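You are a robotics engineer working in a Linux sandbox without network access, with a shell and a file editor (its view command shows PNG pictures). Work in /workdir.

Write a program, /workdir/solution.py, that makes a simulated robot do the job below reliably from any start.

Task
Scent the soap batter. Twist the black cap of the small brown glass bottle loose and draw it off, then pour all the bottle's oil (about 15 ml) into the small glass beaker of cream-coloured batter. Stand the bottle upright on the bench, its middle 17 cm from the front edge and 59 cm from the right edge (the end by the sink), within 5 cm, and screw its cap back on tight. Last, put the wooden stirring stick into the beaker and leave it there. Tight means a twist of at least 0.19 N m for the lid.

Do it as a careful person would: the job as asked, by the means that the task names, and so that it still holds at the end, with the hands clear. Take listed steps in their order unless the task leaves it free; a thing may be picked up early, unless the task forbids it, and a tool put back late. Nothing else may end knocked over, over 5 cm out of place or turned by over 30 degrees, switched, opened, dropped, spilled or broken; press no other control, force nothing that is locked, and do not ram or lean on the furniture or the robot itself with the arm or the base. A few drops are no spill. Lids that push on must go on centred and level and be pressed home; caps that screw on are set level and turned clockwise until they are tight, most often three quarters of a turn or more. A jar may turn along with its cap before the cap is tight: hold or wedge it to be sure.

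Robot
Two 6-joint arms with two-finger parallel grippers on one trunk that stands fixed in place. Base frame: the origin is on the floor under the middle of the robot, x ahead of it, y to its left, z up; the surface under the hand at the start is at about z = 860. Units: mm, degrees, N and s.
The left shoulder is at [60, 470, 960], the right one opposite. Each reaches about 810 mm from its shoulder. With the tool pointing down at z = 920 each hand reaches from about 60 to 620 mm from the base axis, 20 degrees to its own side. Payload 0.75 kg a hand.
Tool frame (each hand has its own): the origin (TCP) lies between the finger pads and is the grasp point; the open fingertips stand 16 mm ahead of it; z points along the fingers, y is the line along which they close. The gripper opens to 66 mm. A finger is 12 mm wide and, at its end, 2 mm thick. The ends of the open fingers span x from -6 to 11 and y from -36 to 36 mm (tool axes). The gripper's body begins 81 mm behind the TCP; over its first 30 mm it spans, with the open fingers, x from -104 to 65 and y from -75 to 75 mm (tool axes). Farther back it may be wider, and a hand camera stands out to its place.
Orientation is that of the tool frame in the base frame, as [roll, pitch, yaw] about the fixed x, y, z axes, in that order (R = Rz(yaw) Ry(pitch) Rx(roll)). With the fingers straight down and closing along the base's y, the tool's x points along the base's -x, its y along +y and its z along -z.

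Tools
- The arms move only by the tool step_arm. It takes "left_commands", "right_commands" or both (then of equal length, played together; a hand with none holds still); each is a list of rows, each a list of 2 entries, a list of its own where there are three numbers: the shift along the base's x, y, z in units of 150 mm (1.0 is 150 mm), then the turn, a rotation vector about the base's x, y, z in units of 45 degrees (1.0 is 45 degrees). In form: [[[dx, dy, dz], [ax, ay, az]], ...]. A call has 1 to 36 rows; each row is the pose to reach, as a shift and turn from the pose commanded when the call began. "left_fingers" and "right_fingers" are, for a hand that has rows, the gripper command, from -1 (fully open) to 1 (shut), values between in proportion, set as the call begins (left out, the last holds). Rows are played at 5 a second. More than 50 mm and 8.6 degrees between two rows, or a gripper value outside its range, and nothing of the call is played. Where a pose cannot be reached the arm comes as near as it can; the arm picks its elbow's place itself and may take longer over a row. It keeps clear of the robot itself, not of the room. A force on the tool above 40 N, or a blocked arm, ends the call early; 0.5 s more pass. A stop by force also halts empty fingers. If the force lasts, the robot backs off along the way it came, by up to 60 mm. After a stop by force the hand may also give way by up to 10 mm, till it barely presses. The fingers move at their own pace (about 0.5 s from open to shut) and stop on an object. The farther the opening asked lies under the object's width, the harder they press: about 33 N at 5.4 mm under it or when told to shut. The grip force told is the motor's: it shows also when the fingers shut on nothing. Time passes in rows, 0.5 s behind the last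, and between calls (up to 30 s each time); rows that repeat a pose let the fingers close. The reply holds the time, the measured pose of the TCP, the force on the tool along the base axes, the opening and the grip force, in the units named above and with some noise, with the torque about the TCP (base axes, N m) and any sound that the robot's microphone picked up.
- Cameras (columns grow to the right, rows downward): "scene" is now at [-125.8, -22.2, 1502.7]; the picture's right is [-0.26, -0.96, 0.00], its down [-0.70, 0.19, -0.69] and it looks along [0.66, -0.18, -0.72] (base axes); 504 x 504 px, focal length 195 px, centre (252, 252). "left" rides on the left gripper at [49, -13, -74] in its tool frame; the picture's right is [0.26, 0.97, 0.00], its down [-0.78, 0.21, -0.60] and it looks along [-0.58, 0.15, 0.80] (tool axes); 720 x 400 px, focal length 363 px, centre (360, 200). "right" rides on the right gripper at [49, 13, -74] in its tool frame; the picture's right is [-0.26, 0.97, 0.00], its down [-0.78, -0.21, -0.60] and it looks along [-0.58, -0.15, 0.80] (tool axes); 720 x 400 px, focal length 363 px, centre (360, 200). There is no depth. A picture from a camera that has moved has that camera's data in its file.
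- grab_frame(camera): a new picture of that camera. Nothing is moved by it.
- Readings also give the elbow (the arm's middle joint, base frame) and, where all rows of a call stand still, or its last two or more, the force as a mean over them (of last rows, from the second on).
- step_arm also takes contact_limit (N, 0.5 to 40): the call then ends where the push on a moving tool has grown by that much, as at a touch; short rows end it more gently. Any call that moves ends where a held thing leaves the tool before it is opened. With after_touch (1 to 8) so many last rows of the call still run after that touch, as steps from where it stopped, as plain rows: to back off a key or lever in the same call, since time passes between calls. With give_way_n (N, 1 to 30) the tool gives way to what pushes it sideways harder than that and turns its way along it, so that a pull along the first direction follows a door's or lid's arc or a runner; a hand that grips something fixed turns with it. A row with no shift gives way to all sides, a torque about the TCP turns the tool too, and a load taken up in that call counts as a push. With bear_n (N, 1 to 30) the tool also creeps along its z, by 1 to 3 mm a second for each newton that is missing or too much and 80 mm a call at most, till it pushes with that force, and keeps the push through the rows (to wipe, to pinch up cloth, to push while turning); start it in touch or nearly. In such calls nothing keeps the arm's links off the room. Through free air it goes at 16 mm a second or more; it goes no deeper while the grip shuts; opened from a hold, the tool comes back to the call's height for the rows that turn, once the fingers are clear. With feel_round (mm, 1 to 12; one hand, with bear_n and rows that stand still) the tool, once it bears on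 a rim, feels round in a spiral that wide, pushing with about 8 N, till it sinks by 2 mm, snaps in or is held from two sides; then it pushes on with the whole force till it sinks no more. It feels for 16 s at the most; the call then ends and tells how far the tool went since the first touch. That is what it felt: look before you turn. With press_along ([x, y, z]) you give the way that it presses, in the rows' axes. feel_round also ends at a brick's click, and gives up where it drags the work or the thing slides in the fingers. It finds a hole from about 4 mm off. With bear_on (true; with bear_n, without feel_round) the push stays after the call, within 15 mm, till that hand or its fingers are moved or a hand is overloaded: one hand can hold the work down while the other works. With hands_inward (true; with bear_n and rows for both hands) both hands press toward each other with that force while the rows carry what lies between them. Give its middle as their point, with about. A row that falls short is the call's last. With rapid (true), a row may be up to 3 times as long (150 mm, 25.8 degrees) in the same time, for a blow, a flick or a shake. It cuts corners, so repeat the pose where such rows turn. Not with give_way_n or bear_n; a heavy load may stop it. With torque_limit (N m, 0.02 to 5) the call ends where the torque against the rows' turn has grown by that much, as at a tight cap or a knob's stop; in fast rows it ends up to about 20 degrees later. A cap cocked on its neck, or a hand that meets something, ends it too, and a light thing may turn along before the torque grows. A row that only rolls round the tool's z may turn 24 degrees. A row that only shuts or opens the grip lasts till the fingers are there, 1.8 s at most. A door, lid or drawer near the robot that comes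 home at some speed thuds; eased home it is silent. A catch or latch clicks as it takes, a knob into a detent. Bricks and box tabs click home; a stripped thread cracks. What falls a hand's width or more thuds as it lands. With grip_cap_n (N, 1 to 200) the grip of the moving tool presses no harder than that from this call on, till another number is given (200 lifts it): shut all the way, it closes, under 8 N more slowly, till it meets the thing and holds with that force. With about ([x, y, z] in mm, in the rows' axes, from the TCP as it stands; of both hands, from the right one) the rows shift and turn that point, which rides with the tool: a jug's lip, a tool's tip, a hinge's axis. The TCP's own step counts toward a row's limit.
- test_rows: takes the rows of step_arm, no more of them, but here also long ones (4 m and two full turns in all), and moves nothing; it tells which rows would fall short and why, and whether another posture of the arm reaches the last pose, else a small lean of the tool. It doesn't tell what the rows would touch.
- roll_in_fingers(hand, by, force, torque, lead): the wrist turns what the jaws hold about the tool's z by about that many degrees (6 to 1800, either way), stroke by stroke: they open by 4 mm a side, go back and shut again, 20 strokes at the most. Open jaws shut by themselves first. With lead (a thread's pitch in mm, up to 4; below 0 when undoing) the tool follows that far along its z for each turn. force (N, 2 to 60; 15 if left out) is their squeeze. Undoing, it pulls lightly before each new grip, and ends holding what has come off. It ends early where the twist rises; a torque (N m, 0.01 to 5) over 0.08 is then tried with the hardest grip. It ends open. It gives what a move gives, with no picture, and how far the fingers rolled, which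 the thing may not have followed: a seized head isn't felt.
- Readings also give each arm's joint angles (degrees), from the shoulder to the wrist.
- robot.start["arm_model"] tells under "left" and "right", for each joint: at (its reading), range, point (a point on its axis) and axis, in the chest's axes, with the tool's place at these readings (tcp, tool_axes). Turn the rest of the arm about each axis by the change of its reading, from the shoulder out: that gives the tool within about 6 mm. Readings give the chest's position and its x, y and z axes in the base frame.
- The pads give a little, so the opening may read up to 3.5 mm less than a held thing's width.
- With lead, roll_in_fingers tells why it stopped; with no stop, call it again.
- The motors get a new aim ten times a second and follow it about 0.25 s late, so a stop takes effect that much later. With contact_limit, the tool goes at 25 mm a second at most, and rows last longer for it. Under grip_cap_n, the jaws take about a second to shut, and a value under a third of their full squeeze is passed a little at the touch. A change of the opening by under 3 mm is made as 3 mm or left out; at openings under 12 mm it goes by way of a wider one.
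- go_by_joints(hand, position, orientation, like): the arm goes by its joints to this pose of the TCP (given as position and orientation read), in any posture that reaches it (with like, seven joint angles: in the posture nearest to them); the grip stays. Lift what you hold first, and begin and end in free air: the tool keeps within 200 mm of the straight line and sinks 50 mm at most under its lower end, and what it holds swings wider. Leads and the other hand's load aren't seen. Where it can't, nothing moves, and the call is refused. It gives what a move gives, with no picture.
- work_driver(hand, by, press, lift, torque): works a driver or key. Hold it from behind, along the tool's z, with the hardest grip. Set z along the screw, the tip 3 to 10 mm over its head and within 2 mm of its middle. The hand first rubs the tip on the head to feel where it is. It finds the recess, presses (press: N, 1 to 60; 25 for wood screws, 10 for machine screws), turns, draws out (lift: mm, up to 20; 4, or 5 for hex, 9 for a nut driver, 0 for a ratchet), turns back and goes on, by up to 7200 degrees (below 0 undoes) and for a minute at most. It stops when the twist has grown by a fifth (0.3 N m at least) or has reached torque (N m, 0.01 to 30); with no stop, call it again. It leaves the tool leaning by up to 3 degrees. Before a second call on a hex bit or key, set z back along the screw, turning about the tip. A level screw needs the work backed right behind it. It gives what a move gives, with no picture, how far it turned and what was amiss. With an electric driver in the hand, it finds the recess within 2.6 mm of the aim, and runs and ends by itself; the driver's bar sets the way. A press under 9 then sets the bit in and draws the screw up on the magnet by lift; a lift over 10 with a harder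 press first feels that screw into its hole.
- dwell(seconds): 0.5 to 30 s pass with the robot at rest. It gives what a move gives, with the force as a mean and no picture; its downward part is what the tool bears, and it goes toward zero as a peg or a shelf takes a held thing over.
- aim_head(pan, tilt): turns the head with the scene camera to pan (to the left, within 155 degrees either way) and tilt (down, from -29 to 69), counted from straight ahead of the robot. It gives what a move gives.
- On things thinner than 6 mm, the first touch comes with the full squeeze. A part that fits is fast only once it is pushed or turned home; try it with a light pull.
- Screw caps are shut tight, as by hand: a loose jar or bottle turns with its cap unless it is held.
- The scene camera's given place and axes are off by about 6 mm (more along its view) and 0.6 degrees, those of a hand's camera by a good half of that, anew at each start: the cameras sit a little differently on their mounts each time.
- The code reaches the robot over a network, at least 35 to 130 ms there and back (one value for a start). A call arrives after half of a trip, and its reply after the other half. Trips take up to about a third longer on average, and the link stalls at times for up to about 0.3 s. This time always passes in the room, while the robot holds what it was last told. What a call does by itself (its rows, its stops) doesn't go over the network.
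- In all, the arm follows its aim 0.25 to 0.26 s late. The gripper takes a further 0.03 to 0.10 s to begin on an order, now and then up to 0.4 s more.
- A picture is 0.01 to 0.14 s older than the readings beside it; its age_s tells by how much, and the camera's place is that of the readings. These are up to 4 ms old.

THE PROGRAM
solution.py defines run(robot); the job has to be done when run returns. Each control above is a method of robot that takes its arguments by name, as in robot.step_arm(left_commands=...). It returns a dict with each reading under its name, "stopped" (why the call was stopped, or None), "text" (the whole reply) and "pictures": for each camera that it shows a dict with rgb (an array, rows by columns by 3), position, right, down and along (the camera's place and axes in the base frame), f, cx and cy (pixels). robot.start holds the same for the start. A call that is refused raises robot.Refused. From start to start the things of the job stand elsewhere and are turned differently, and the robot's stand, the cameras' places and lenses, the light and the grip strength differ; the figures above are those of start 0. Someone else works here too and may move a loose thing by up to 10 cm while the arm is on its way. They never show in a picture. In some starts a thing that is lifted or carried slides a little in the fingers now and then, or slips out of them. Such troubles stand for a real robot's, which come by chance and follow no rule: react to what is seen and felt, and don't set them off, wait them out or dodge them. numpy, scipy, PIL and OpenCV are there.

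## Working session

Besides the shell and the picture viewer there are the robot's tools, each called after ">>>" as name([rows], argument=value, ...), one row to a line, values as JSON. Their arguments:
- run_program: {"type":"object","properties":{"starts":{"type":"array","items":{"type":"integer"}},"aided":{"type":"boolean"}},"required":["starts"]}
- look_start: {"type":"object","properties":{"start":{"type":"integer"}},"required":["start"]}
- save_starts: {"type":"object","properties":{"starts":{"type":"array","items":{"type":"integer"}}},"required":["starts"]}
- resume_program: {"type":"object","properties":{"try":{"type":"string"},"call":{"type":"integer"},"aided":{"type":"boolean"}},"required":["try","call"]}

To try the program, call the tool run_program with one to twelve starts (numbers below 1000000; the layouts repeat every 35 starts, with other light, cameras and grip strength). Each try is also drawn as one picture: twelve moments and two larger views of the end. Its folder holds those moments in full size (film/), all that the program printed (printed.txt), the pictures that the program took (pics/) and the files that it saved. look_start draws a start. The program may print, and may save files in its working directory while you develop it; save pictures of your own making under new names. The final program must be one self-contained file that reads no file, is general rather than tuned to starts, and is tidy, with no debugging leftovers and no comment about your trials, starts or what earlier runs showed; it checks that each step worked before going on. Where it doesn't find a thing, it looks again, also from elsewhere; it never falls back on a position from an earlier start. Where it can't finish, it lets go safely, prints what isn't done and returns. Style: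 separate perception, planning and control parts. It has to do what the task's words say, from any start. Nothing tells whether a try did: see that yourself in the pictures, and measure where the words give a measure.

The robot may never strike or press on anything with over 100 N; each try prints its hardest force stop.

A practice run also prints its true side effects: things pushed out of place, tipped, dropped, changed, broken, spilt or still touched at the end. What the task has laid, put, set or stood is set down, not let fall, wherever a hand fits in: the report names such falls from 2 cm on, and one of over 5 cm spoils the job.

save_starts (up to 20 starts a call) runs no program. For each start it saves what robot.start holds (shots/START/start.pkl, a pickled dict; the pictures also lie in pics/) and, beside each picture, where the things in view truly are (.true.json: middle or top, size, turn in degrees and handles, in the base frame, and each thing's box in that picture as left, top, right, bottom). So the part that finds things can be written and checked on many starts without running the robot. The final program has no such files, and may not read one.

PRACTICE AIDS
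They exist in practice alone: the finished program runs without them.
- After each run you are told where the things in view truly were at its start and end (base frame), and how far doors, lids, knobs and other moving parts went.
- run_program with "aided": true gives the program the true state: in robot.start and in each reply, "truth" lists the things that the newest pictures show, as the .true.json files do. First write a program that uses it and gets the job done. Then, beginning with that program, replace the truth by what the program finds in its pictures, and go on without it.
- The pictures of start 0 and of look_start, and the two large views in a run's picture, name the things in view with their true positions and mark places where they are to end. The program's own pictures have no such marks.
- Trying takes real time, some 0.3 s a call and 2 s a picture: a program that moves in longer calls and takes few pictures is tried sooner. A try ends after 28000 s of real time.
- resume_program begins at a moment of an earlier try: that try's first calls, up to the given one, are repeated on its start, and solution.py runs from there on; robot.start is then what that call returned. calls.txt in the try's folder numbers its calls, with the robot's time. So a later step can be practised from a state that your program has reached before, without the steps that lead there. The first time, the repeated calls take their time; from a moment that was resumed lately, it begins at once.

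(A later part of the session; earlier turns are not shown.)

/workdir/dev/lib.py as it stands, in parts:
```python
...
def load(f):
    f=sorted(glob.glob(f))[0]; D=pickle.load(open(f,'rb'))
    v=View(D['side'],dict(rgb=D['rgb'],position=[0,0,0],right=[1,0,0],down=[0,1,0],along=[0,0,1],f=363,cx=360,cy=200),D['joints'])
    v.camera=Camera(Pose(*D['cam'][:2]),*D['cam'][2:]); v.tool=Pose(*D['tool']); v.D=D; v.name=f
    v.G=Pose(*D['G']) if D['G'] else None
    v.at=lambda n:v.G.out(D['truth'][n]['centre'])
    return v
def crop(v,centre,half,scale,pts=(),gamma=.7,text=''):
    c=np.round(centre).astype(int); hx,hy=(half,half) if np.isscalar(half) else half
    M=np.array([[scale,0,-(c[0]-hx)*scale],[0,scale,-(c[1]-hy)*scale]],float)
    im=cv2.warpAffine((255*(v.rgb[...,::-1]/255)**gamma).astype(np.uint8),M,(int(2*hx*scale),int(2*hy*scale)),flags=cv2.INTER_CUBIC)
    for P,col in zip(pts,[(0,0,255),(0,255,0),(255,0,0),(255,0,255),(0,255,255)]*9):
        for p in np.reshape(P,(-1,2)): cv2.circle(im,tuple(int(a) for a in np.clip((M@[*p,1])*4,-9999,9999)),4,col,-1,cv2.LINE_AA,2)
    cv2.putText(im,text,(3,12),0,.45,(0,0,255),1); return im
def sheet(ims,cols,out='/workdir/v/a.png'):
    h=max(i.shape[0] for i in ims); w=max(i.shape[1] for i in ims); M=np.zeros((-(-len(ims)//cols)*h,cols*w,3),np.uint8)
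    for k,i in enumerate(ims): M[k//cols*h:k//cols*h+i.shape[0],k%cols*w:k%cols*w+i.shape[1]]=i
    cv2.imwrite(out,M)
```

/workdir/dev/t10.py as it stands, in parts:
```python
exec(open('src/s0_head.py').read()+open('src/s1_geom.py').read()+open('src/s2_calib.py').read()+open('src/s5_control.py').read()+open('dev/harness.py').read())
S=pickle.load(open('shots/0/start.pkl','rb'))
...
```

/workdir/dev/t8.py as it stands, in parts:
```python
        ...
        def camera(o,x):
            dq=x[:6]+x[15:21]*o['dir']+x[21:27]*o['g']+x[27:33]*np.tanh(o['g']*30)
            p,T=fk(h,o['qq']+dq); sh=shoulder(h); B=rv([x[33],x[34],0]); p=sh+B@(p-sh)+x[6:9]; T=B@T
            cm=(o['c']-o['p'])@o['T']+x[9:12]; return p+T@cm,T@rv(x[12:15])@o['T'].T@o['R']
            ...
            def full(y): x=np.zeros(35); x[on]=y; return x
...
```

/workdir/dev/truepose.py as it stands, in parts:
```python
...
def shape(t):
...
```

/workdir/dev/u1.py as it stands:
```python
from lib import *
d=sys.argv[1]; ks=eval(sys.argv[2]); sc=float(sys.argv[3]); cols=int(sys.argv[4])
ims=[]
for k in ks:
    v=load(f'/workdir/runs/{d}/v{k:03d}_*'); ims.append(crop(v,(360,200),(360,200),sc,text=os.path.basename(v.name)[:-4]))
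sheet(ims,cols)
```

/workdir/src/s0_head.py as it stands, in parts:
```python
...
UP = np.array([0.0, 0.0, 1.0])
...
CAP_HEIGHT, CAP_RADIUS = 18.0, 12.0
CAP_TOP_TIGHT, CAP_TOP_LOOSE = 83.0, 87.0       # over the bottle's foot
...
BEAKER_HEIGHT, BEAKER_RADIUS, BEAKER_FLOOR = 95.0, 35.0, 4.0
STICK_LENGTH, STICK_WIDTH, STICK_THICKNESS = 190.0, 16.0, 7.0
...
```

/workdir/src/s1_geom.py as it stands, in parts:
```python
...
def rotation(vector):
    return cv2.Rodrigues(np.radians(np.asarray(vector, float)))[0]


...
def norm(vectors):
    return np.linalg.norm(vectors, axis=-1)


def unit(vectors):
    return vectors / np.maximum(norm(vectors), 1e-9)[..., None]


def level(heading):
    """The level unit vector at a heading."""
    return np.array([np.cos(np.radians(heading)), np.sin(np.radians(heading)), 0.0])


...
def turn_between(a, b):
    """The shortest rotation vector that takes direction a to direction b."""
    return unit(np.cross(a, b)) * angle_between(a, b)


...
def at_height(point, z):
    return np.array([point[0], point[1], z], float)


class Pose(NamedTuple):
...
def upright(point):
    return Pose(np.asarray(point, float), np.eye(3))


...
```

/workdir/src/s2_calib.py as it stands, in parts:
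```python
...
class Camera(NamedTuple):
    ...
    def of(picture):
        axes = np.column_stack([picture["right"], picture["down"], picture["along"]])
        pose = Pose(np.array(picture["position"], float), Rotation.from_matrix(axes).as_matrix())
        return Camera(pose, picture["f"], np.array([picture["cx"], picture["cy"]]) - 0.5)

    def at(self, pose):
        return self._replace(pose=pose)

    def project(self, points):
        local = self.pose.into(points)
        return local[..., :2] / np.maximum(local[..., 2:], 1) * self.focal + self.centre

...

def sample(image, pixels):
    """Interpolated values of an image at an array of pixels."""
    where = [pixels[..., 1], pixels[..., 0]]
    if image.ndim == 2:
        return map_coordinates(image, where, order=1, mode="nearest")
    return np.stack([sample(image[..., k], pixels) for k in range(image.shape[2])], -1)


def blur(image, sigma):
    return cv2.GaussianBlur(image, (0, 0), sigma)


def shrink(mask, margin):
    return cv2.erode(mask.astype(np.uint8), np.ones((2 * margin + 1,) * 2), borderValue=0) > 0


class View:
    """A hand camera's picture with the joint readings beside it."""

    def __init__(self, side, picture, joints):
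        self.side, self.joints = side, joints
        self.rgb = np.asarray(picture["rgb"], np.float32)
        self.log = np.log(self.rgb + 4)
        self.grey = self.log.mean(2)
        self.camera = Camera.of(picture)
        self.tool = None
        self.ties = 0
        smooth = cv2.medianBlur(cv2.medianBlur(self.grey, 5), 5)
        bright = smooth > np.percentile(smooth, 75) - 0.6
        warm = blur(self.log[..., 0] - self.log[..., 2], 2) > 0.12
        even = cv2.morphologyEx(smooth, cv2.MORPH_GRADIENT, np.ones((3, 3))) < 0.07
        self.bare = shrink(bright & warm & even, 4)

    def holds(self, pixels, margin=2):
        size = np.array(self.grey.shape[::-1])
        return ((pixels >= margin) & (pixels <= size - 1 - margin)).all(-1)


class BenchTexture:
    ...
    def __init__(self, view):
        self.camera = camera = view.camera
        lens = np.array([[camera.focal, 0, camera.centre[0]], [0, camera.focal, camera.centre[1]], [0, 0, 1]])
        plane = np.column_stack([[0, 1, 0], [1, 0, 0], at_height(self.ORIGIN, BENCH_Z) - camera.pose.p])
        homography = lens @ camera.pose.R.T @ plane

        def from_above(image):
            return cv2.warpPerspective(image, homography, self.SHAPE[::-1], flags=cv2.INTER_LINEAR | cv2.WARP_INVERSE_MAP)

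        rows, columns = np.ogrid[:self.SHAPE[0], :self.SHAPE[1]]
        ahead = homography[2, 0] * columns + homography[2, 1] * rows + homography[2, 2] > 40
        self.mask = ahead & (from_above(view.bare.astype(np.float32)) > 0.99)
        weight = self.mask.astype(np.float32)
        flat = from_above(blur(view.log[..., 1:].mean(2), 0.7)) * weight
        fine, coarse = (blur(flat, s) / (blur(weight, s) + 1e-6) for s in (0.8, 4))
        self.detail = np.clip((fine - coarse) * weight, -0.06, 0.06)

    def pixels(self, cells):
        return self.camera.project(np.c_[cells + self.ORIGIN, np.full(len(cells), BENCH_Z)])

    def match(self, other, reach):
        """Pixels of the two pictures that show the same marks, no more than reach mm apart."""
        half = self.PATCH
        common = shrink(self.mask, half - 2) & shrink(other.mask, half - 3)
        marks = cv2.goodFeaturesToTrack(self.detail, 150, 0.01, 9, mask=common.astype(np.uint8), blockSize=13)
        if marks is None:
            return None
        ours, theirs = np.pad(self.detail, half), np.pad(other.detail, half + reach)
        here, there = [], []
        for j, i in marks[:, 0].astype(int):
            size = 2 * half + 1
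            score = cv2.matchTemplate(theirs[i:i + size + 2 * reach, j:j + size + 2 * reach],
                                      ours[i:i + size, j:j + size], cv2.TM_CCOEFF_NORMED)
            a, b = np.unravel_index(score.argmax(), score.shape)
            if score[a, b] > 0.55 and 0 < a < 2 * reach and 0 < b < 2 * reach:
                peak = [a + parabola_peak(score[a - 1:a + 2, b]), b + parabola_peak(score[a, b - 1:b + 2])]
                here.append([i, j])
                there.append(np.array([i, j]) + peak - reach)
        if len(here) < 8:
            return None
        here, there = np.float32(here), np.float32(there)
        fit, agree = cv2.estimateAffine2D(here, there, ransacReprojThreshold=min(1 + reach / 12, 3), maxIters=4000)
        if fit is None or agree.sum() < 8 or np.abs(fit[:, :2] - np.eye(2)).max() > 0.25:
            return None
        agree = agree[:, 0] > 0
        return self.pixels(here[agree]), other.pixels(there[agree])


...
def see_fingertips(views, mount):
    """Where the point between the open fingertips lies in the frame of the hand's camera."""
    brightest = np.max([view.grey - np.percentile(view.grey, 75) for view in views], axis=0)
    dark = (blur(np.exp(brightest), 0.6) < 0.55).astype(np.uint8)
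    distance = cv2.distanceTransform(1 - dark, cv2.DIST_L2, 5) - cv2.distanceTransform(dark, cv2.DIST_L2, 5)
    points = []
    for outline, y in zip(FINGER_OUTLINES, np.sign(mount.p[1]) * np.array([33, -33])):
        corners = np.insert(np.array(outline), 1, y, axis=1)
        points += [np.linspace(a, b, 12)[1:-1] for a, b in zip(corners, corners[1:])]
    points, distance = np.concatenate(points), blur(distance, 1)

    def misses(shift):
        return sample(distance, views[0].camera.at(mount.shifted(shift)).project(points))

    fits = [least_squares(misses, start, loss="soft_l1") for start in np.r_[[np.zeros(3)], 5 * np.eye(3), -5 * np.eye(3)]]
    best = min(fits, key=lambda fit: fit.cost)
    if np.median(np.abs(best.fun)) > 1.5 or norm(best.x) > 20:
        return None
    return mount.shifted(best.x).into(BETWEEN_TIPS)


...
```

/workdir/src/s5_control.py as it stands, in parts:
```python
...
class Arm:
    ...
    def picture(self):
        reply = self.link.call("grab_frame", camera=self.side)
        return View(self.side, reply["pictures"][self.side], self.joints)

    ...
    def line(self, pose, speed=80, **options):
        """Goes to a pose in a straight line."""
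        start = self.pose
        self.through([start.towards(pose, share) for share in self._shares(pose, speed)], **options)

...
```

View /workdir/v/a.png

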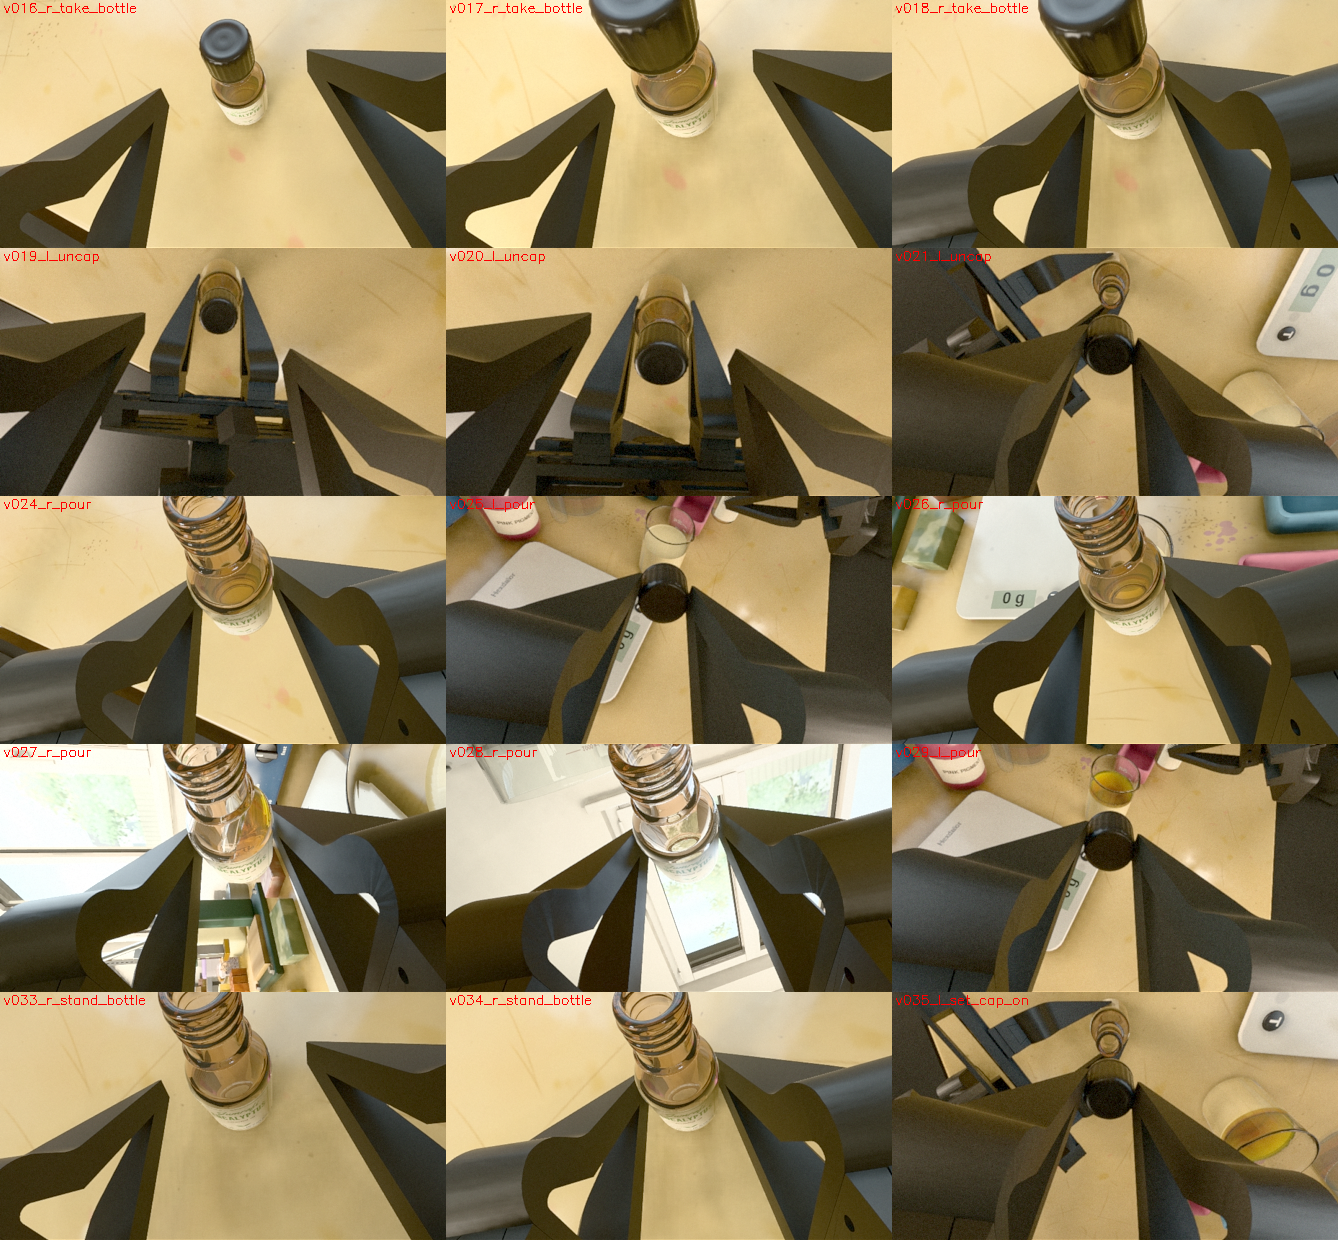

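```bash
cd /workdir/dev; cat > u2.py <<'E'
from lib import *
def ring(foot,r,z,n=24): return foot+z*UP+r*np.array([level(a) for a in np.arange(0,360,360/n)])
ims=[]
for d in ['021_start2','021_start5','020_start3']:
    v=load(f'/workdir/runs/{d}/v033_*'); f=at_height(v.at('oil dropper bottle'),860)
    P=[v.camera.project(ring(f,r,z)) for r,z in ((16,47),(10.5,64),(9.5,80),(16,0))]
    ims.append(crop(v,(350,120),(110,120),2.2,P if d!='021_start2' else [],text=d))
for d in ['021_start2','021_start5','020_start3']:
    v=load(f'/workdir/runs/{d}/v035_*'); f=at_height(v.at('oil dropper bottle'),860)
    P=[v.camera.project(ring(f,r,z)) for r,z in ((16,47),(10.5,64),(9.5,80),(16,0))]
    ims.append(crop(v,(355,115),(100,109),2.42,P if d!='021_start2' else [],gamma=.55,text=d))
sheet(ims,3)
E
python3 u2.py
```

```text
(no output)
```

View /workdir/v/a.png

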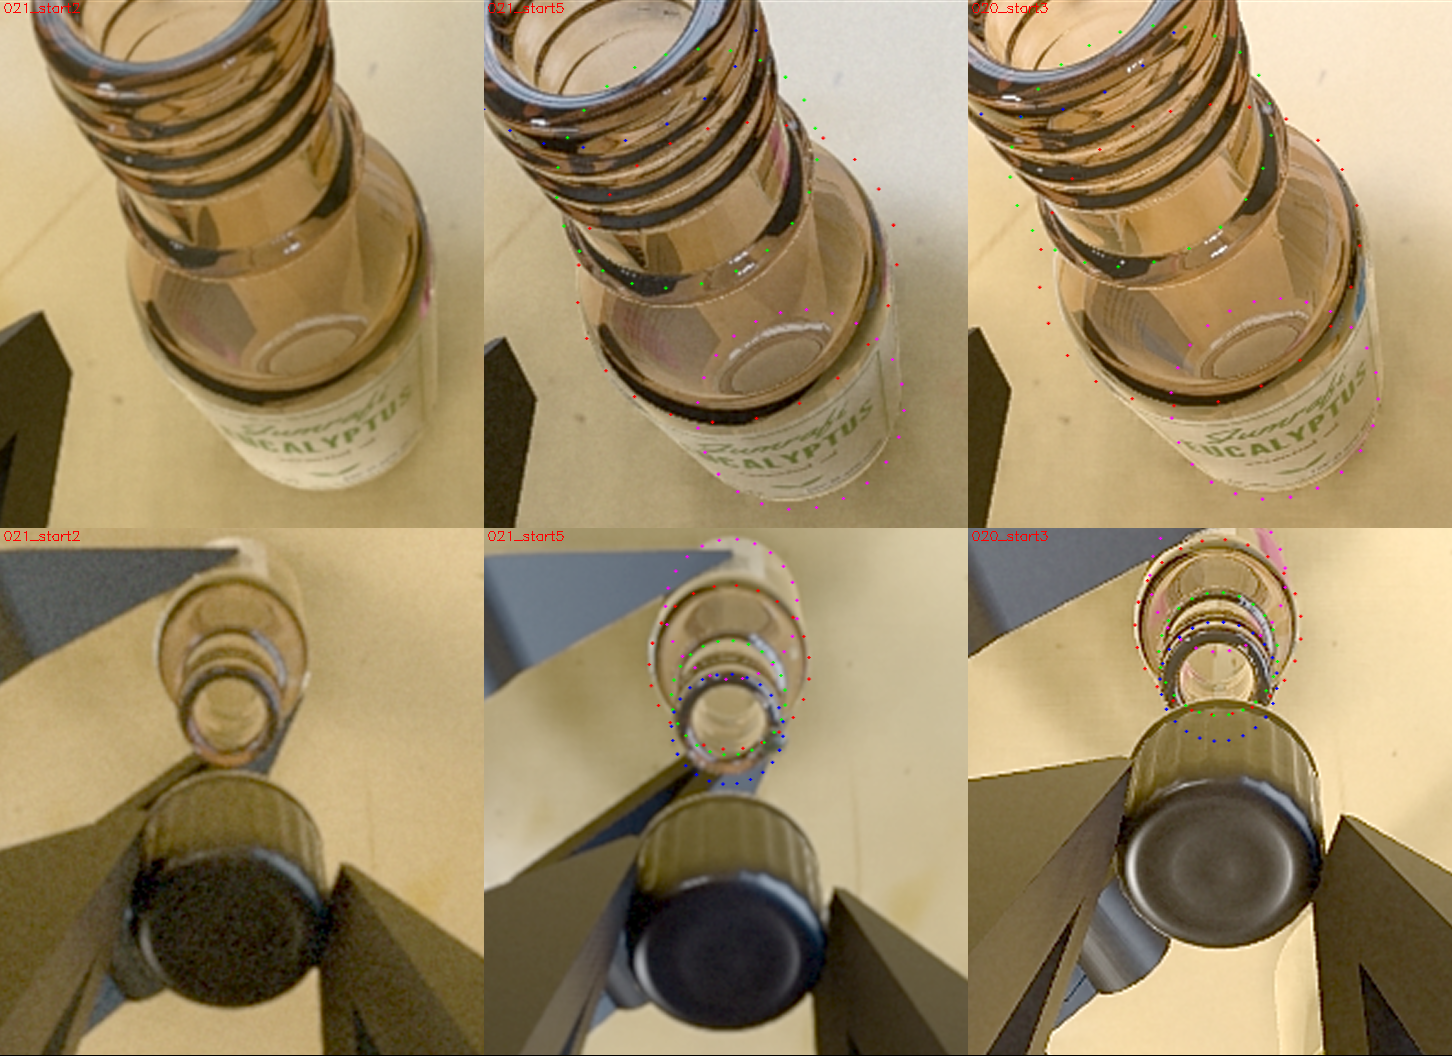

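```bash
cd /workdir/dev; ls ../runs/021_start2/ | grep stick; python3 u1.py 021_start2 "range(38,50)" 0.62 3
```

```text
v039_r_put_stick.pkl
v040_r_put_stick.pkl
v041_r_put_stick.pkl
v042_r_put_stick.pkl
v043_r_put_stick.pkl
v044_r_put_stick.pkl
v045_r_put_stick.pkl
v046_r_put_stick.pkl
v047_r_put_stick.pkl
v048_r_put_stick.pklTraceback (most recent call last):
  File "/workdir/dev/u1.py", line 5, in <module>
    v=load(f'/workdir/runs/{d}/v{k:03d}_*'); ims.append(crop(v,(360,200),(360,200),sc,text=os.path.basename(v.name)[:-4]))
  File "/workdir/dev/lib.py", line 6, in load
    f=sorted(glob.glob(f))[0]; D=pickle.load(open(f,'rb'))
      ~~~~~~~~~~~~~~~~~~~~^^^
IndexError: list index out of range
```

View /workdir/v/a.png

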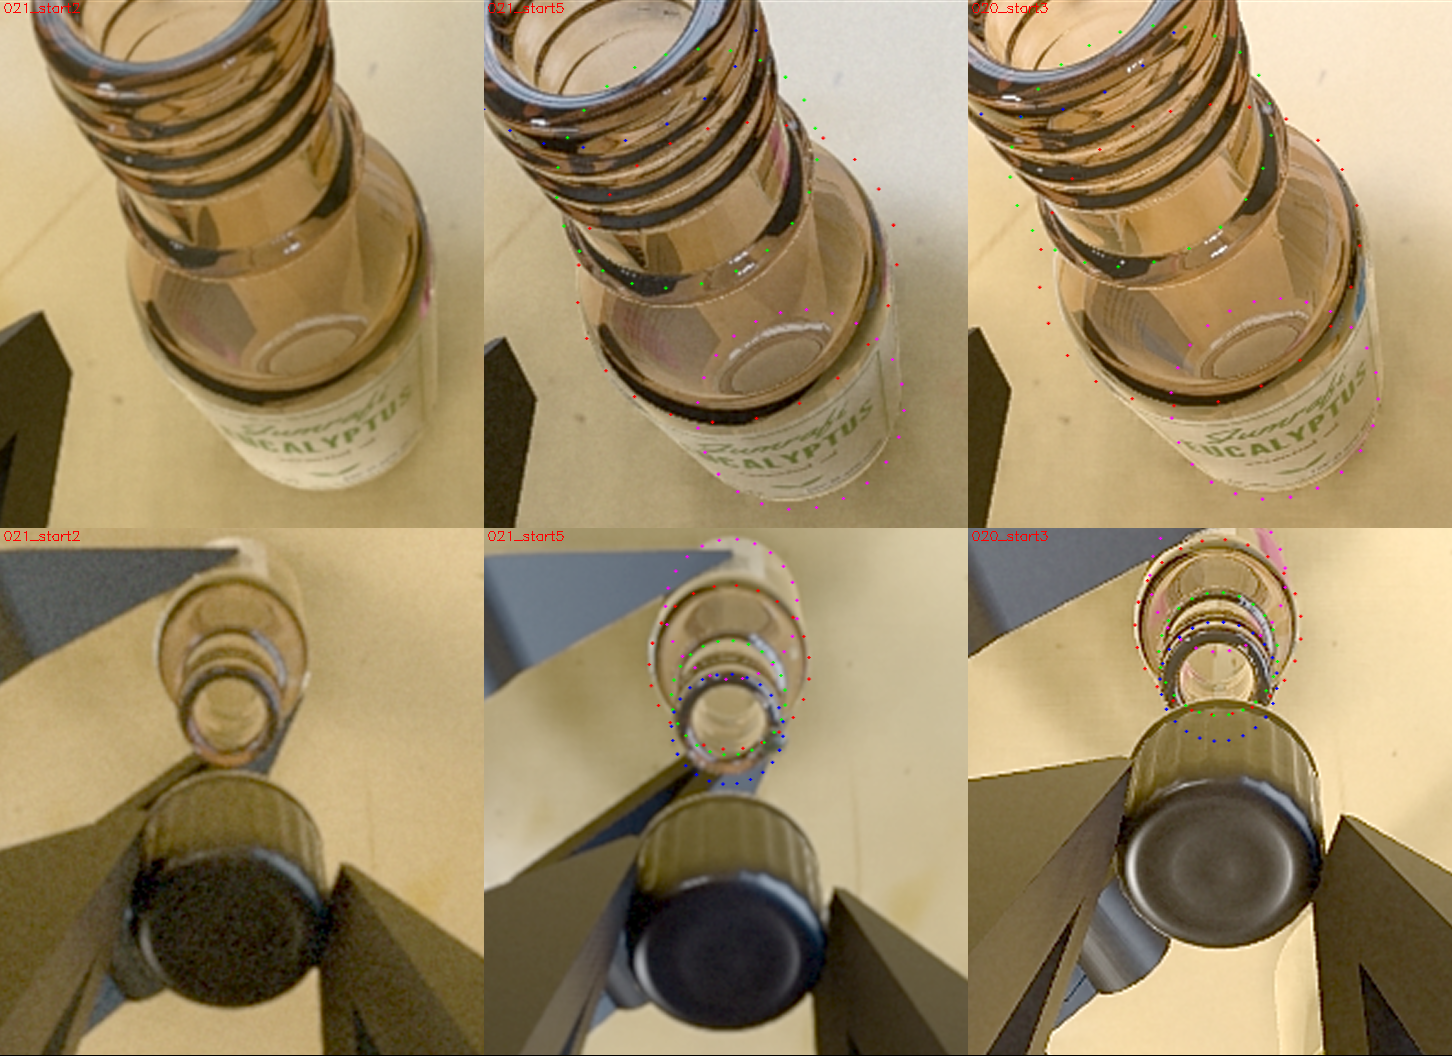

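```bash
cd /workdir/dev; python3 u1.py 021_start2 "[38,39,40,41,42,43,45,46,48]" 0.62 3 && echo ok
```

```text
ok
```

View /workdir/v/a.png

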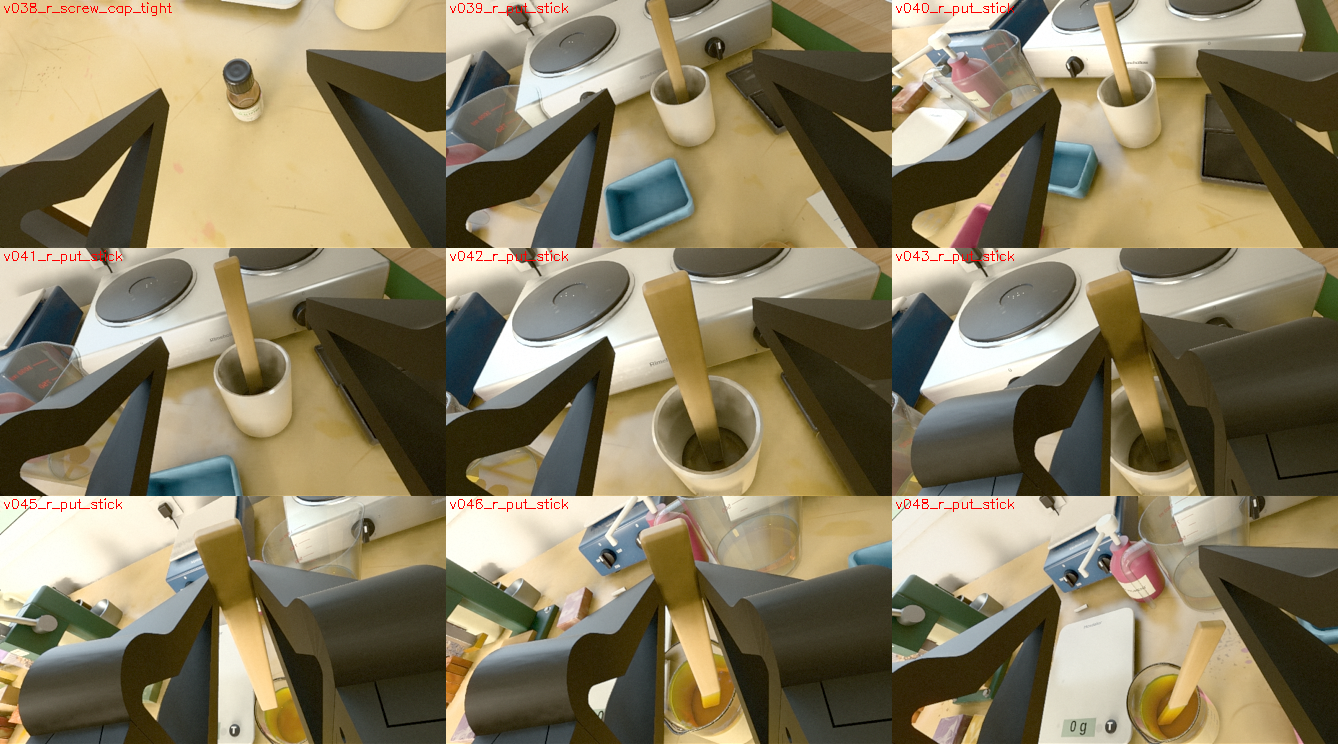

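```bash
cd /workdir; python3 - <<'E'
p='src/s2_calib.py'; s=open(p).read()
s=s.replace('''        self.rgb = np.asarray(picture["rgb"], np.float32)
        self.log = np.log(self.rgb + 4)
        self.grey = self.log.mean(2)
        self.camera = Camera.of(picture)
        self.tool = None
        self.ties = 0
        smooth = cv2.medianBlur(cv2.medianBlur(self.grey, 5), 5)
        bright = smooth > np.percentile(smooth, 75) - 0.6
        warm = blur(self.log[..., 0] - self.log[..., 2], 2) > 0.12
        even = cv2.morphologyEx(smooth, cv2.MORPH_GRADIENT, np.ones((3, 3))) < 0.07
        self.bare = shrink(bright & warm & even, 4)

    def holds(self, pixels, margin=2):
        size = np.array(self.grey.shape[::-1])
        return ((pixels >= margin) & (pixels <= size - 1 - margin)).all(-1)
''','''        self.rgb = np.asarray(picture["rgb"], np.uint8)
        self.camera = Camera.of(picture)
        self.tool = None
        self.ties = 0
        smooth = cv2.medianBlur(cv2.medianBlur(self.shade(BRIGHTNESS), 5), 5)
        bright = smooth > np.percentile(smooth, 75) - 0.6
        warm = blur(self.shade(WARMTH), 2) > 0.12
        even = cv2.morphologyEx(smooth, cv2.MORPH_GRADIENT, np.ones((3, 3))) < 0.07
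        self.bare = shrink(bright & warm & even, 4)

    def shade(self, weights):
        """A weighted sum of the logarithms of red, green and blue: its differences do not depend on exposure."""
        return cv2.transform(cv2.LUT(self.rgb, np.log(np.arange(4, 260, dtype=np.float32))), np.array([weights]))
''')
s=s.replace('''class View:''','''BRIGHTNESS, WARMTH = np.array([1, 1, 1]) / 3, np.array([1.0, 0.0, -1.0])


class View:''')
s=s.replace("blur(view.log[..., 1:].mean(2), 0.7)","blur(view.shade([0, 0.5, 0.5]), 0.7)")
s=s.replace("self.detail = np.clip((fine - coarse) * weight, -0.06, 0.06)","self.detail = np.clip(128.5 + 2100 * (fine - coarse) * weight, 0, 255).astype(np.uint8)")
s=s.replace("ours, theirs = np.pad(self.detail, half), np.pad(other.detail, half + reach)","ours = np.pad(self.detail, half, constant_values=128).astype(np.float32) - 128\n        theirs = np.pad(other.detail, half + reach, constant_values=128).astype(np.float32) - 128")
s=s.replace("    brightest = np.max([view.grey - np.percentile(view.grey, 75) for view in views], axis=0)","    shades = [view.shade(BRIGHTNESS) for view in views]\n    brightest = np.max([shade - np.percentile(shade, 75) for shade in shades], axis=0)")
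a=s.index('def sample(image'); b=s.index('def blur(')
s=s[:a]+'''def sample(image, pixels):
    """Interpolated values of an image at an array of pixels."""
    return map_coordinates(image, [pixels[..., 1], pixels[..., 0]], order=1, mode="nearest")


'''+s[b:]
open(p,'w').write(s)
E
cat > src/s3_detect.py <<'E'
# ======================================================================== perception: things

class Looks(NamedTuple):
    """How a round thing shows in a picture: dark points on it, each with a lighter one beside it.

    marks: for each dark point its bearing from the camera's side, radius and height, and the way
    (outward, upward) to the light point. shade: what counts as light. contrast: of a clear mark.
    """
    marks: np.ndarray
    shade: np.ndarray
    contrast: float


def arc(radius, height, way, first=-180, last=180, step=15):
    return [[bearing, radius, height, *way] for bearing in np.arange(first + step / 2, last, step)]


def flanks(radius, heights):
    return [[bearing, radius, height, 1, 0] for bearing in (-90, 90) for height in heights]


OUT, IN = (1, 0), (-1, 0)


def cap_marks(top):
    return (arc(CAP_RADIUS - 1, top - 1, OUT, 90, 270) + arc(CAP_RADIUS - 0.6, top - CAP_HEIGHT, OUT, -75, 75)
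            + flanks(CAP_RADIUS - 0.5, top - np.array([4, 9, 14])))


SHOULDER_MARKS = arc(14.6, 48, (0.3, -1), -80, 80, 20) + arc(14.4, 49, (-0.7, 0.7), -80, 80, 20)
MOUTH_MARKS = arc(7.3, 80, IN) + arc(8.5, 80, OUT, 90, 270, 30)
CAP = Looks(np.array(cap_marks(0)), BRIGHTNESS, 0.5)
CAPPED_BOTTLE = Looks(np.array(cap_marks(CAP_TOP_TIGHT) + SHOULDER_MARKS), BRIGHTNESS, 0.5)
OPEN_BOTTLE = Looks(np.array(MOUTH_MARKS + SHOULDER_MARKS), BRIGHTNESS, 0.4)
BEAKER = Looks(np.array(arc(BEAKER_RADIUS, BEAKER_HEIGHT, OUT) + arc(BEAKER_RADIUS, BEAKER_HEIGHT, IN)), BRIGHTNESS, 0.2)
STICK = Looks(np.array(flanks(7.5, np.arange(100, 190, 8)) + arc(3.5, STICK_LENGTH - 1, (0.7, 0.7), 120, 240, 20)), -WARMTH, 0.25)


class Matcher:
    """Tells how well a picture shows a round thing at trial places, for trials up to slack mm off."""

    def __init__(self, view, looks, near, slack):
        self.camera, self.looks = view.camera, looks
        pixel = norm(near + looks.marks[:, 2].mean() * UP - view.camera.pose.p) / view.camera.focal
        self.gap = 0.8 + 1.3 * pixel + 2 * slack
        size = 2 * int(round(slack / pixel)) + 1
        self.image = cv2.erode(blur(view.shade(looks.shade), 0.7), cv2.getStructuringElement(cv2.MORPH_ELLIPSE, (size, size)))

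    def points(self, origins, axes):
        """The pixels of the dark and of the light points, for each trial."""
        bearing, radius, height, outward, upward = self.looks.marks.T
        to_camera = self.camera.pose.p - origins
        across = np.cross(axes, to_camera)
        tangent = np.arcsin(np.minimum(radius / norm(across)[:, None], 0.7))
        bearing = np.radians(bearing) - tangent * np.sin(np.radians(bearing))
        turn = self.camera.pose.R
        side, front, axes = (unit(v) @ turn for v in (across, np.cross(across, axes), axes))
        radial = np.cos(bearing)[..., None] * front[:, None] + np.sin(bearing)[..., None] * side[:, None]
        for gap in (0, self.gap):
            local = (radius + gap * outward)[:, None] * radial + (height + gap * upward)[:, None] * axes[:, None] - (to_camera @ turn)[:, None]
            yield (local[..., :2] / np.maximum(local[..., 2:], 1) * self.camera.focal + self.camera.centre).astype(np.float32)

    def __call__(self, origins, axes):
        dark, light = (cv2.remap(self.image, pixels, None, cv2.INTER_LINEAR, borderValue=np.nan) for pixels in self.points(origins, axes))
        return np.nan_to_num(np.tanh((light - dark) / self.looks.contrast)).mean(1)


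def locate(views, looks, guess, freedoms, stiffness=0.0):
    """The pose at which the pictures show a thing best, and how well the clearest one does (up to 1).

    freedoms: rows of (shift, change of the axis), each as far as the thing may be from the guess.
    stiffness: how much of the match it costs to use a freedom in full.
    """
    random, freedoms = np.random.default_rng(0), np.array(freedoms, float)
    spans = np.maximum(norm(freedoms[:, :3]), norm(freedoms[:, :3] + looks.marks[:, 2].max() * freedoms[:, 3:]))

    def places(trials):
        return guess.p + trials @ freedoms[:, :3], unit(guess.R[:, 2] + trials @ freedoms[:, 3:])

    def merit(matchers, trials):
        matches = np.maximum([matcher(*places(trials)) for matcher in matchers], 0)
        return norm(matches.T) - stiffness * norm(trials) ** 2

    slack = float(np.clip(spans.max() / 8, 1, 2.5))
    stages = [[Matcher(view, looks, guess.p, share * slack) for view in views] for share in (1, 0.4, 0)]
    trials = random.uniform(-1, 1, (int(np.clip(np.prod(1 + spans / slack) * 2, 300, 30000)), len(spans)))
    scores, found = merit(stages[0], trials), []
    for _ in range(4):
        mean, spread = trials[scores.argmax()], np.diag(np.minimum(1.5 * slack / spans, 0.5) ** 2)
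        scores[norm((trials - mean) * spans) < 4 * slack] = -9
        for matchers in np.repeat(np.arange(3), (2, 2, 4)):
            near = np.clip(random.multivariate_normal(mean, spread, 150), -1, 1)
            elite = near[merit(stages[matchers], near).argsort()[-15:]]
            mean, spread = elite.mean(0), 1.5 * np.cov(elite.T) + np.diag((0.1 * slack / spans) ** 2)
        found.append(mean)
    origins, axes = places(np.array(found)[[merit(stages[2], np.array(found)).argmax()]])
    pose = Pose(origins[0], rotation(turn_between(guess.R[:, 2], axes[0])) @ guess.R)
    return pose, max(matcher(origins, axes)[0] for matcher in stages[2])


def on_bench(reach_x, reach_y):
    return [[reach_x, 0, 0, 0, 0, 0], [0, reach_y, 0, 0, 0, 0]]


E
cat > dev/u3.py <<'E'
from lib import *
RUNS=sorted(glob.glob('/workdir/runs/02[01]_start*'))
def views(pat):
    for d in RUNS:
        for f in sorted(glob.glob(f'{d}/{pat}')): yield load(f)
def tune(vs,looks,foots,groups,iters=3,fr=on_bench(2,2)):
    """groups: index slices; optimise r,z offsets of each group, refitting places"""
    marks=looks.marks.copy()
    for it in range(iters):
        L=looks._replace(marks=marks)
        P=[locate([v],L,upright(f),fr) for v,f in zip(vs,foots)]
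        E=np.array([p.p-f for (p,s),f in zip(P,foots)])
        loc=np.array([[e@unit((v.camera.pose.p-f)*[1,1,0]),e@np.cross(UP,unit((v.camera.pose.p-f)*[1,1,0]))] for e,v,f in zip(E,vs,foots)])
        print('fit: along',loc.mean(0).round(2),loc.std(0).round(2),'score',np.round([min(s for p,s in P),np.mean([s for p,s in P])],2))
        P=[p.p-(loc[:,0].mean()*unit((v.camera.pose.p-f)*[1,1,0])) for (p,s),v,f in zip(P,vs,foots)]
        for g in groups:
            D=[(a,b) for a in np.arange(-1.5,1.6,.25) for b in np.arange(-3,3.1,.5)]; S=np.zeros(len(D))
            for v,p in zip(vs,P):
                M=Matcher(v,L,p,0)
                for k,d in enumerate(D):
                    m=marks[g].copy(); m[:,1:3]+=d; M.looks=L._replace(marks=m); S[k]+=M(p[None],UP[None])[0]
            k=S.argmax(); marks[g,1:3]+=D[k]; print('  ',g,marks[g][0,1:3].round(2).tolist(),round(S[k]/len(vs),2))
if __name__=='__main__':
    np.set_printoptions(precision=2)
    vs=[v for p in ('v01[5679]*','v020*') for v in views(p)]
    tune(vs,CAPPED_BOTTLE,[at_height(v.at('lid'),860) for v in vs],[slice(0,12),slice(12,22),slice(22,28),slice(28,36),slice(36,44)],2)
    vs=[v for p in ('v021*','v03[345]*') for v in views(p)]
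    tune(vs,OPEN_BOTTLE,[at_height(v.at('oil dropper bottle'),860) for v in vs],[slice(0,24),slice(24,30),slice(30,38),slice(38,46)],3)
E
cd dev; time python3 u3.py
```

```text
fit: along [ 1.47 -0.28] [1.02 0.62] score [0.26 0.46]
   slice(0, 12, None) [11.0, 80.5] 0.56
   slice(12, 22, None) [11.4, 68.0] 0.47
   slice(22, 28, None) [10.25, 81.0] 0.63
   slice(28, 36, None) [15.35, 46.0] 0.62
   slice(36, 44, None) [14.9, 46.0] 0.58
fit: along [ 0.58 -0.08] [0.77 0.49] score [0.16 0.73]
   slice(0, 12, None) [10.0, 83.0] 0.63
   slice(12, 22, None) [11.9, 68.0] 0.71
   slice(22, 28, None) [10.5, 82.0] 0.82
   slice(28, 36, None) [15.6, 45.0] 0.79
   slice(36, 44, None) [14.65, 43.0] 0.83
fit: along [ 1.15 -0.11] [0.83 0.68] score [0.23 0.48]
   slice(0, 24, None) [7.8, 81.0] 0.48
   slice(24, 30, None) [8.25, 77.0] 0.29
   slice(30, 38, None) [15.85, 48.0] 0.63
   slice(38, 46, None) [14.9, 46.0] 0.69
fit: along [ 0.31 -0.02] [1.06 0.8 ] score [0.32 0.63]
   slice(0, 24, None) [7.8, 80.5] 0.58
   slice(24, 30, None) [8.5, 76.0] 0.39
   slice(30, 38, None) [15.85, 47.0] 0.8
   slice(38, 46, None) [15.15, 46.0] 0.78
fit: along [ 0.03 -0.04] [1.03 0.79] score [0.31 0.64]
   slice(0, 24, None) [7.8, 80.5] 0.58
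   slice(24, 30, None) [8.5, 76.0] 0.39
   slice(30, 38, None) [15.85, 47.0] 0.82
   slice(38, 46, None) [14.9, 45.0] 0.82
real	0m35.576s
user	0m35.535s
sys	0m1.171s
```

```bash
cd /workdir/dev; cat > u4.py <<'E'
from u3 import *
def flat(v,f,sc=5):
    t=unit((v.camera.pose.p-f)*[1,1,0]); s=np.cross(UP,t)
    Y,Z=np.meshgrid(np.arange(-22,22,1/sc),np.arange(105,-15,-1/sc))
    u=v.camera.project(f+Y[...,None]*s+Z[...,None]*UP).astype(np.float32)
    im=cv2.remap(v.rgb,u,None,cv2.INTER_CUBIC).astype(np.float32); return im/np.percentile(v.rgb,80)*200
ims=[]
for p,n in (('v012*','lid'),('v013*','lid'),('v015*','lid'),('v016*','lid'),('v017*','lid'),('v033*','oil dropper bottle'),('v020*','lid')):
    vs=list(views(p)); A=np.mean([flat(v,at_height(v.at(n),860)) for v in vs],0)
    c=vs[0].camera.pose.p-at_height(vs[0].at(n),860); print(p,norm(c[:2]).round(),c[2].round())
    im=np.ascontiguousarray((255*np.clip(A/255,0,1)**.7).astype(np.uint8)[...,::-1])
    for z in range(0,100,10): cv2.line(im,(0,(105-z)*5),(14,(105-z)*5),(0,0,255),1); cv2.putText(im,str(z),(0,(105-z)*5-2),0,.35,(0,0,255))
    for y in (-15,-10,10,15): im[::8,(y+22)*5]=(255,0,0)
    ims.append(im)
sheet(ims,7)
E
python3 u4.py && echo ok
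```

```text
v012* 277.0 240.0
v013* 281.0 251.0
v015* 87.0 228.0
v016* 61.0 162.0
v017* 44.0 117.0
v033* 45.0 116.0
v020* 52.0 163.0
ok
```

View /workdir/v/a.png

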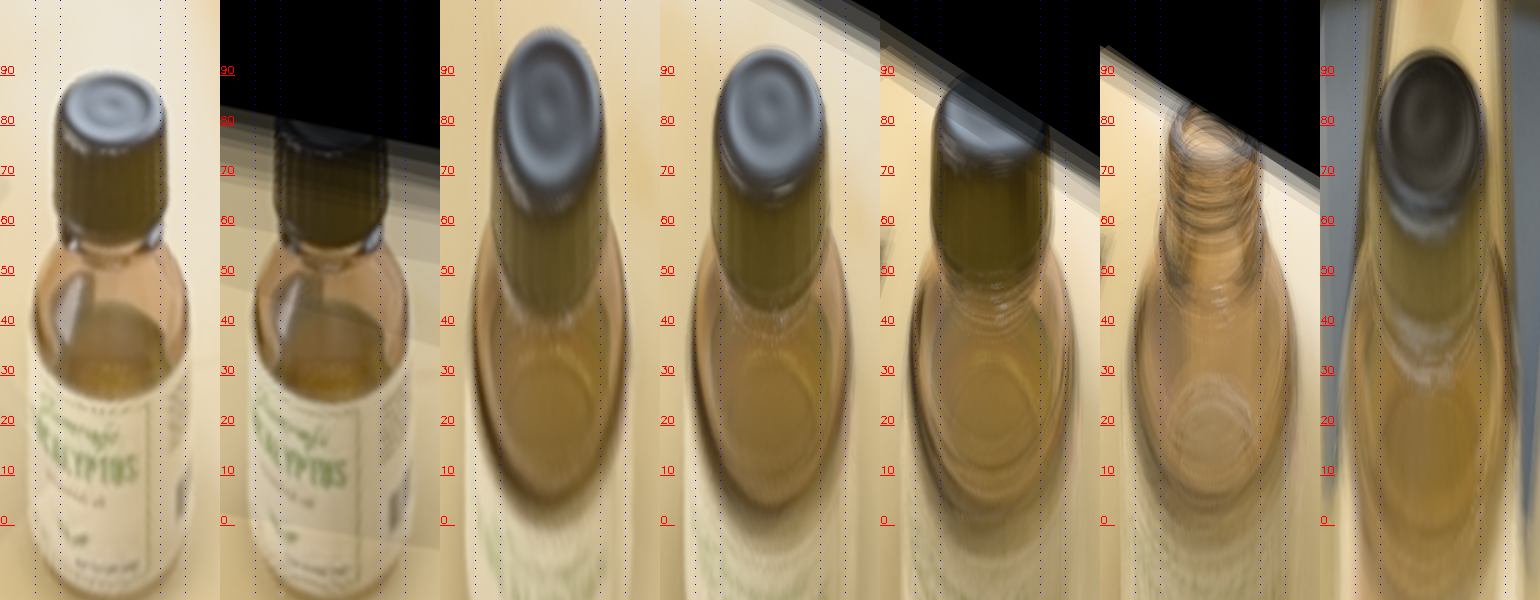

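```bash
cd /workdir; python3 - <<'E'
p='src/s3_detect.py'; s=open(p).read()
a=s.index('def cap_marks'); b=s.index('class Matcher')
s=s[:a]+'''def cap_marks(top):
    return arc(10.8, top - 0.5, OUT, 90, 270) + arc(11.3, top - 17.5, OUT, -75, 75) + flanks(11.3, top - np.array([4, 9, 14]))


SHOULDER_MARKS = arc(15.9, 45, OUT, -80, 80, 20) + arc(14.5, 45, IN, -80, 80, 20)
MOUTH_MARKS = arc(7.0, 80, IN) + arc(9.0, 79, OUT, 90, 270, 30)
CAP = Looks(np.array(cap_marks(0)), BRIGHTNESS, 0.5)
CAPPED_BOTTLE = Looks(np.array(cap_marks(CAP_TOP_TIGHT) + SHOULDER_MARKS), BRIGHTNESS, 0.5)
OPEN_BOTTLE = Looks(np.array(MOUTH_MARKS + SHOULDER_MARKS), BRIGHTNESS, 0.4)
BEAKER = Looks(np.array(arc(35.8, BEAKER_HEIGHT, OUT) + arc(34.2, BEAKER_HEIGHT, IN)), BRIGHTNESS, 0.2)
STICK = Looks(np.array(flanks(8.2, np.arange(100, 190, 8)) + arc(4, STICK_LENGTH, (0.7, 0.7), 120, 240, 20)), -WARMTH, 0.25)


'''+s[b:]
s=s.replace("self.gap = 0.8 + 1.3 * pixel + 2 * slack","self.gaps = np.array([-1, 1]) * (0.3 + 0.9 * pixel) + [0, 2 * slack]").replace("for gap in (0, self.gap):","for gap in self.gaps:")
open(p,'w').write(s)
p='dev/u3.py'; s=open(p).read()
s=s.replace("D=[(a,b) for a in np.arange(-1.5,1.6,.25) for b in np.arange(-3,3.1,.5)]","D=[(a,b) for a in np.arange(-1,1.1,.1) for b in (np.arange(-1.5,1.6,.5) if g.step else [0])]").replace("marks[g]","marks[g.start:g.stop]").replace("marks[g,1:3]","marks[g.start:g.stop,1:3]")
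s=s.replace("[slice(0,12),slice(12,22),slice(22,28),slice(28,36),slice(36,44)],2","[slice(0,12),slice(12,22,1),slice(22,28),slice(28,36,1),slice(36,44,1)],3").replace("[slice(0,24),slice(24,30),slice(30,38),slice(38,46)],3","[slice(0,24,1),slice(24,30),slice(30,38,1),slice(38,46,1)],3")
open(p,'w').write(s)
E
cd dev; time python3 u3.py
```

```text
fit: along [ 0.16 -0.03] [0.84 0.38] score [0.46 0.76]
   slice(0, 12, None) [10.8, 82.5] 0.67
   slice(12, 22, 1) [12.1, 67.0] 0.75
   slice(22, 28, None) [11.0, 79.0] 0.77
   slice(28, 36, 1) [15.8, 44.0] 0.94
   slice(36, 44, 1) [14.2, 43.5] 0.88
fit: along [ 0.01 -0.04] [0.87 0.39] score [0.53 0.8 ]
   slice(0, 12, None) [10.8, 82.5] 0.68
   slice(12, 22, 1) [12.3, 67.5] 0.76
   slice(22, 28, None) [11.0, 79.0] 0.79
   slice(28, 36, 1) [15.8, 44.0] 0.94
   slice(36, 44, 1) [14.0, 42.5] 0.9
fit: along [-0.02 -0.1 ] [0.89 0.49] score [0.14 0.78]
   slice(0, 12, None) [10.8, 82.5] 0.67
   slice(12, 22, 1) [12.3, 67.5] 0.74
   slice(22, 28, None) [11.0, 79.0] 0.76
   slice(28, 36, 1) [15.8, 44.0] 0.93
   slice(36, 44, 1) [14.0, 42.5] 0.88
fit: along [-0.13 -0.1 ] [1.01 0.8 ] score [0.31 0.64]
   slice(0, 24, 1) [7.0, 80.0] 0.55
   slice(24, 30, None) [8.9, 79.0] 0.3
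   slice(30, 38, 1) [15.8, 45.5] 0.89
   slice(38, 46, 1) [14.3, 44.5] 0.88
fit: along [-0.01 -0.13] [1.01 0.78] score [0.36 0.65]
   slice(0, 24, 1) [7.0, 80.0] 0.57
   slice(24, 30, None) [8.8, 79.0] 0.31
   slice(30, 38, 1) [15.8, 45.5] 0.91
   slice(38, 46, 1) [14.2, 44.0] 0.89
fit: along [-0.02 -0.14] [1.   0.76] score [0.37 0.65]
   slice(0, 24, 1) [7.0, 80.0] 0.56
   slice(24, 30, None) [8.8, 79.0] 0.32
   slice(30, 38, 1) [15.8, 45.5] 0.91
   slice(38, 46, 1) [14.2, 44.0] 0.9
real	0m38.038s
user	0m38.224s
sys	0m1.386s
```

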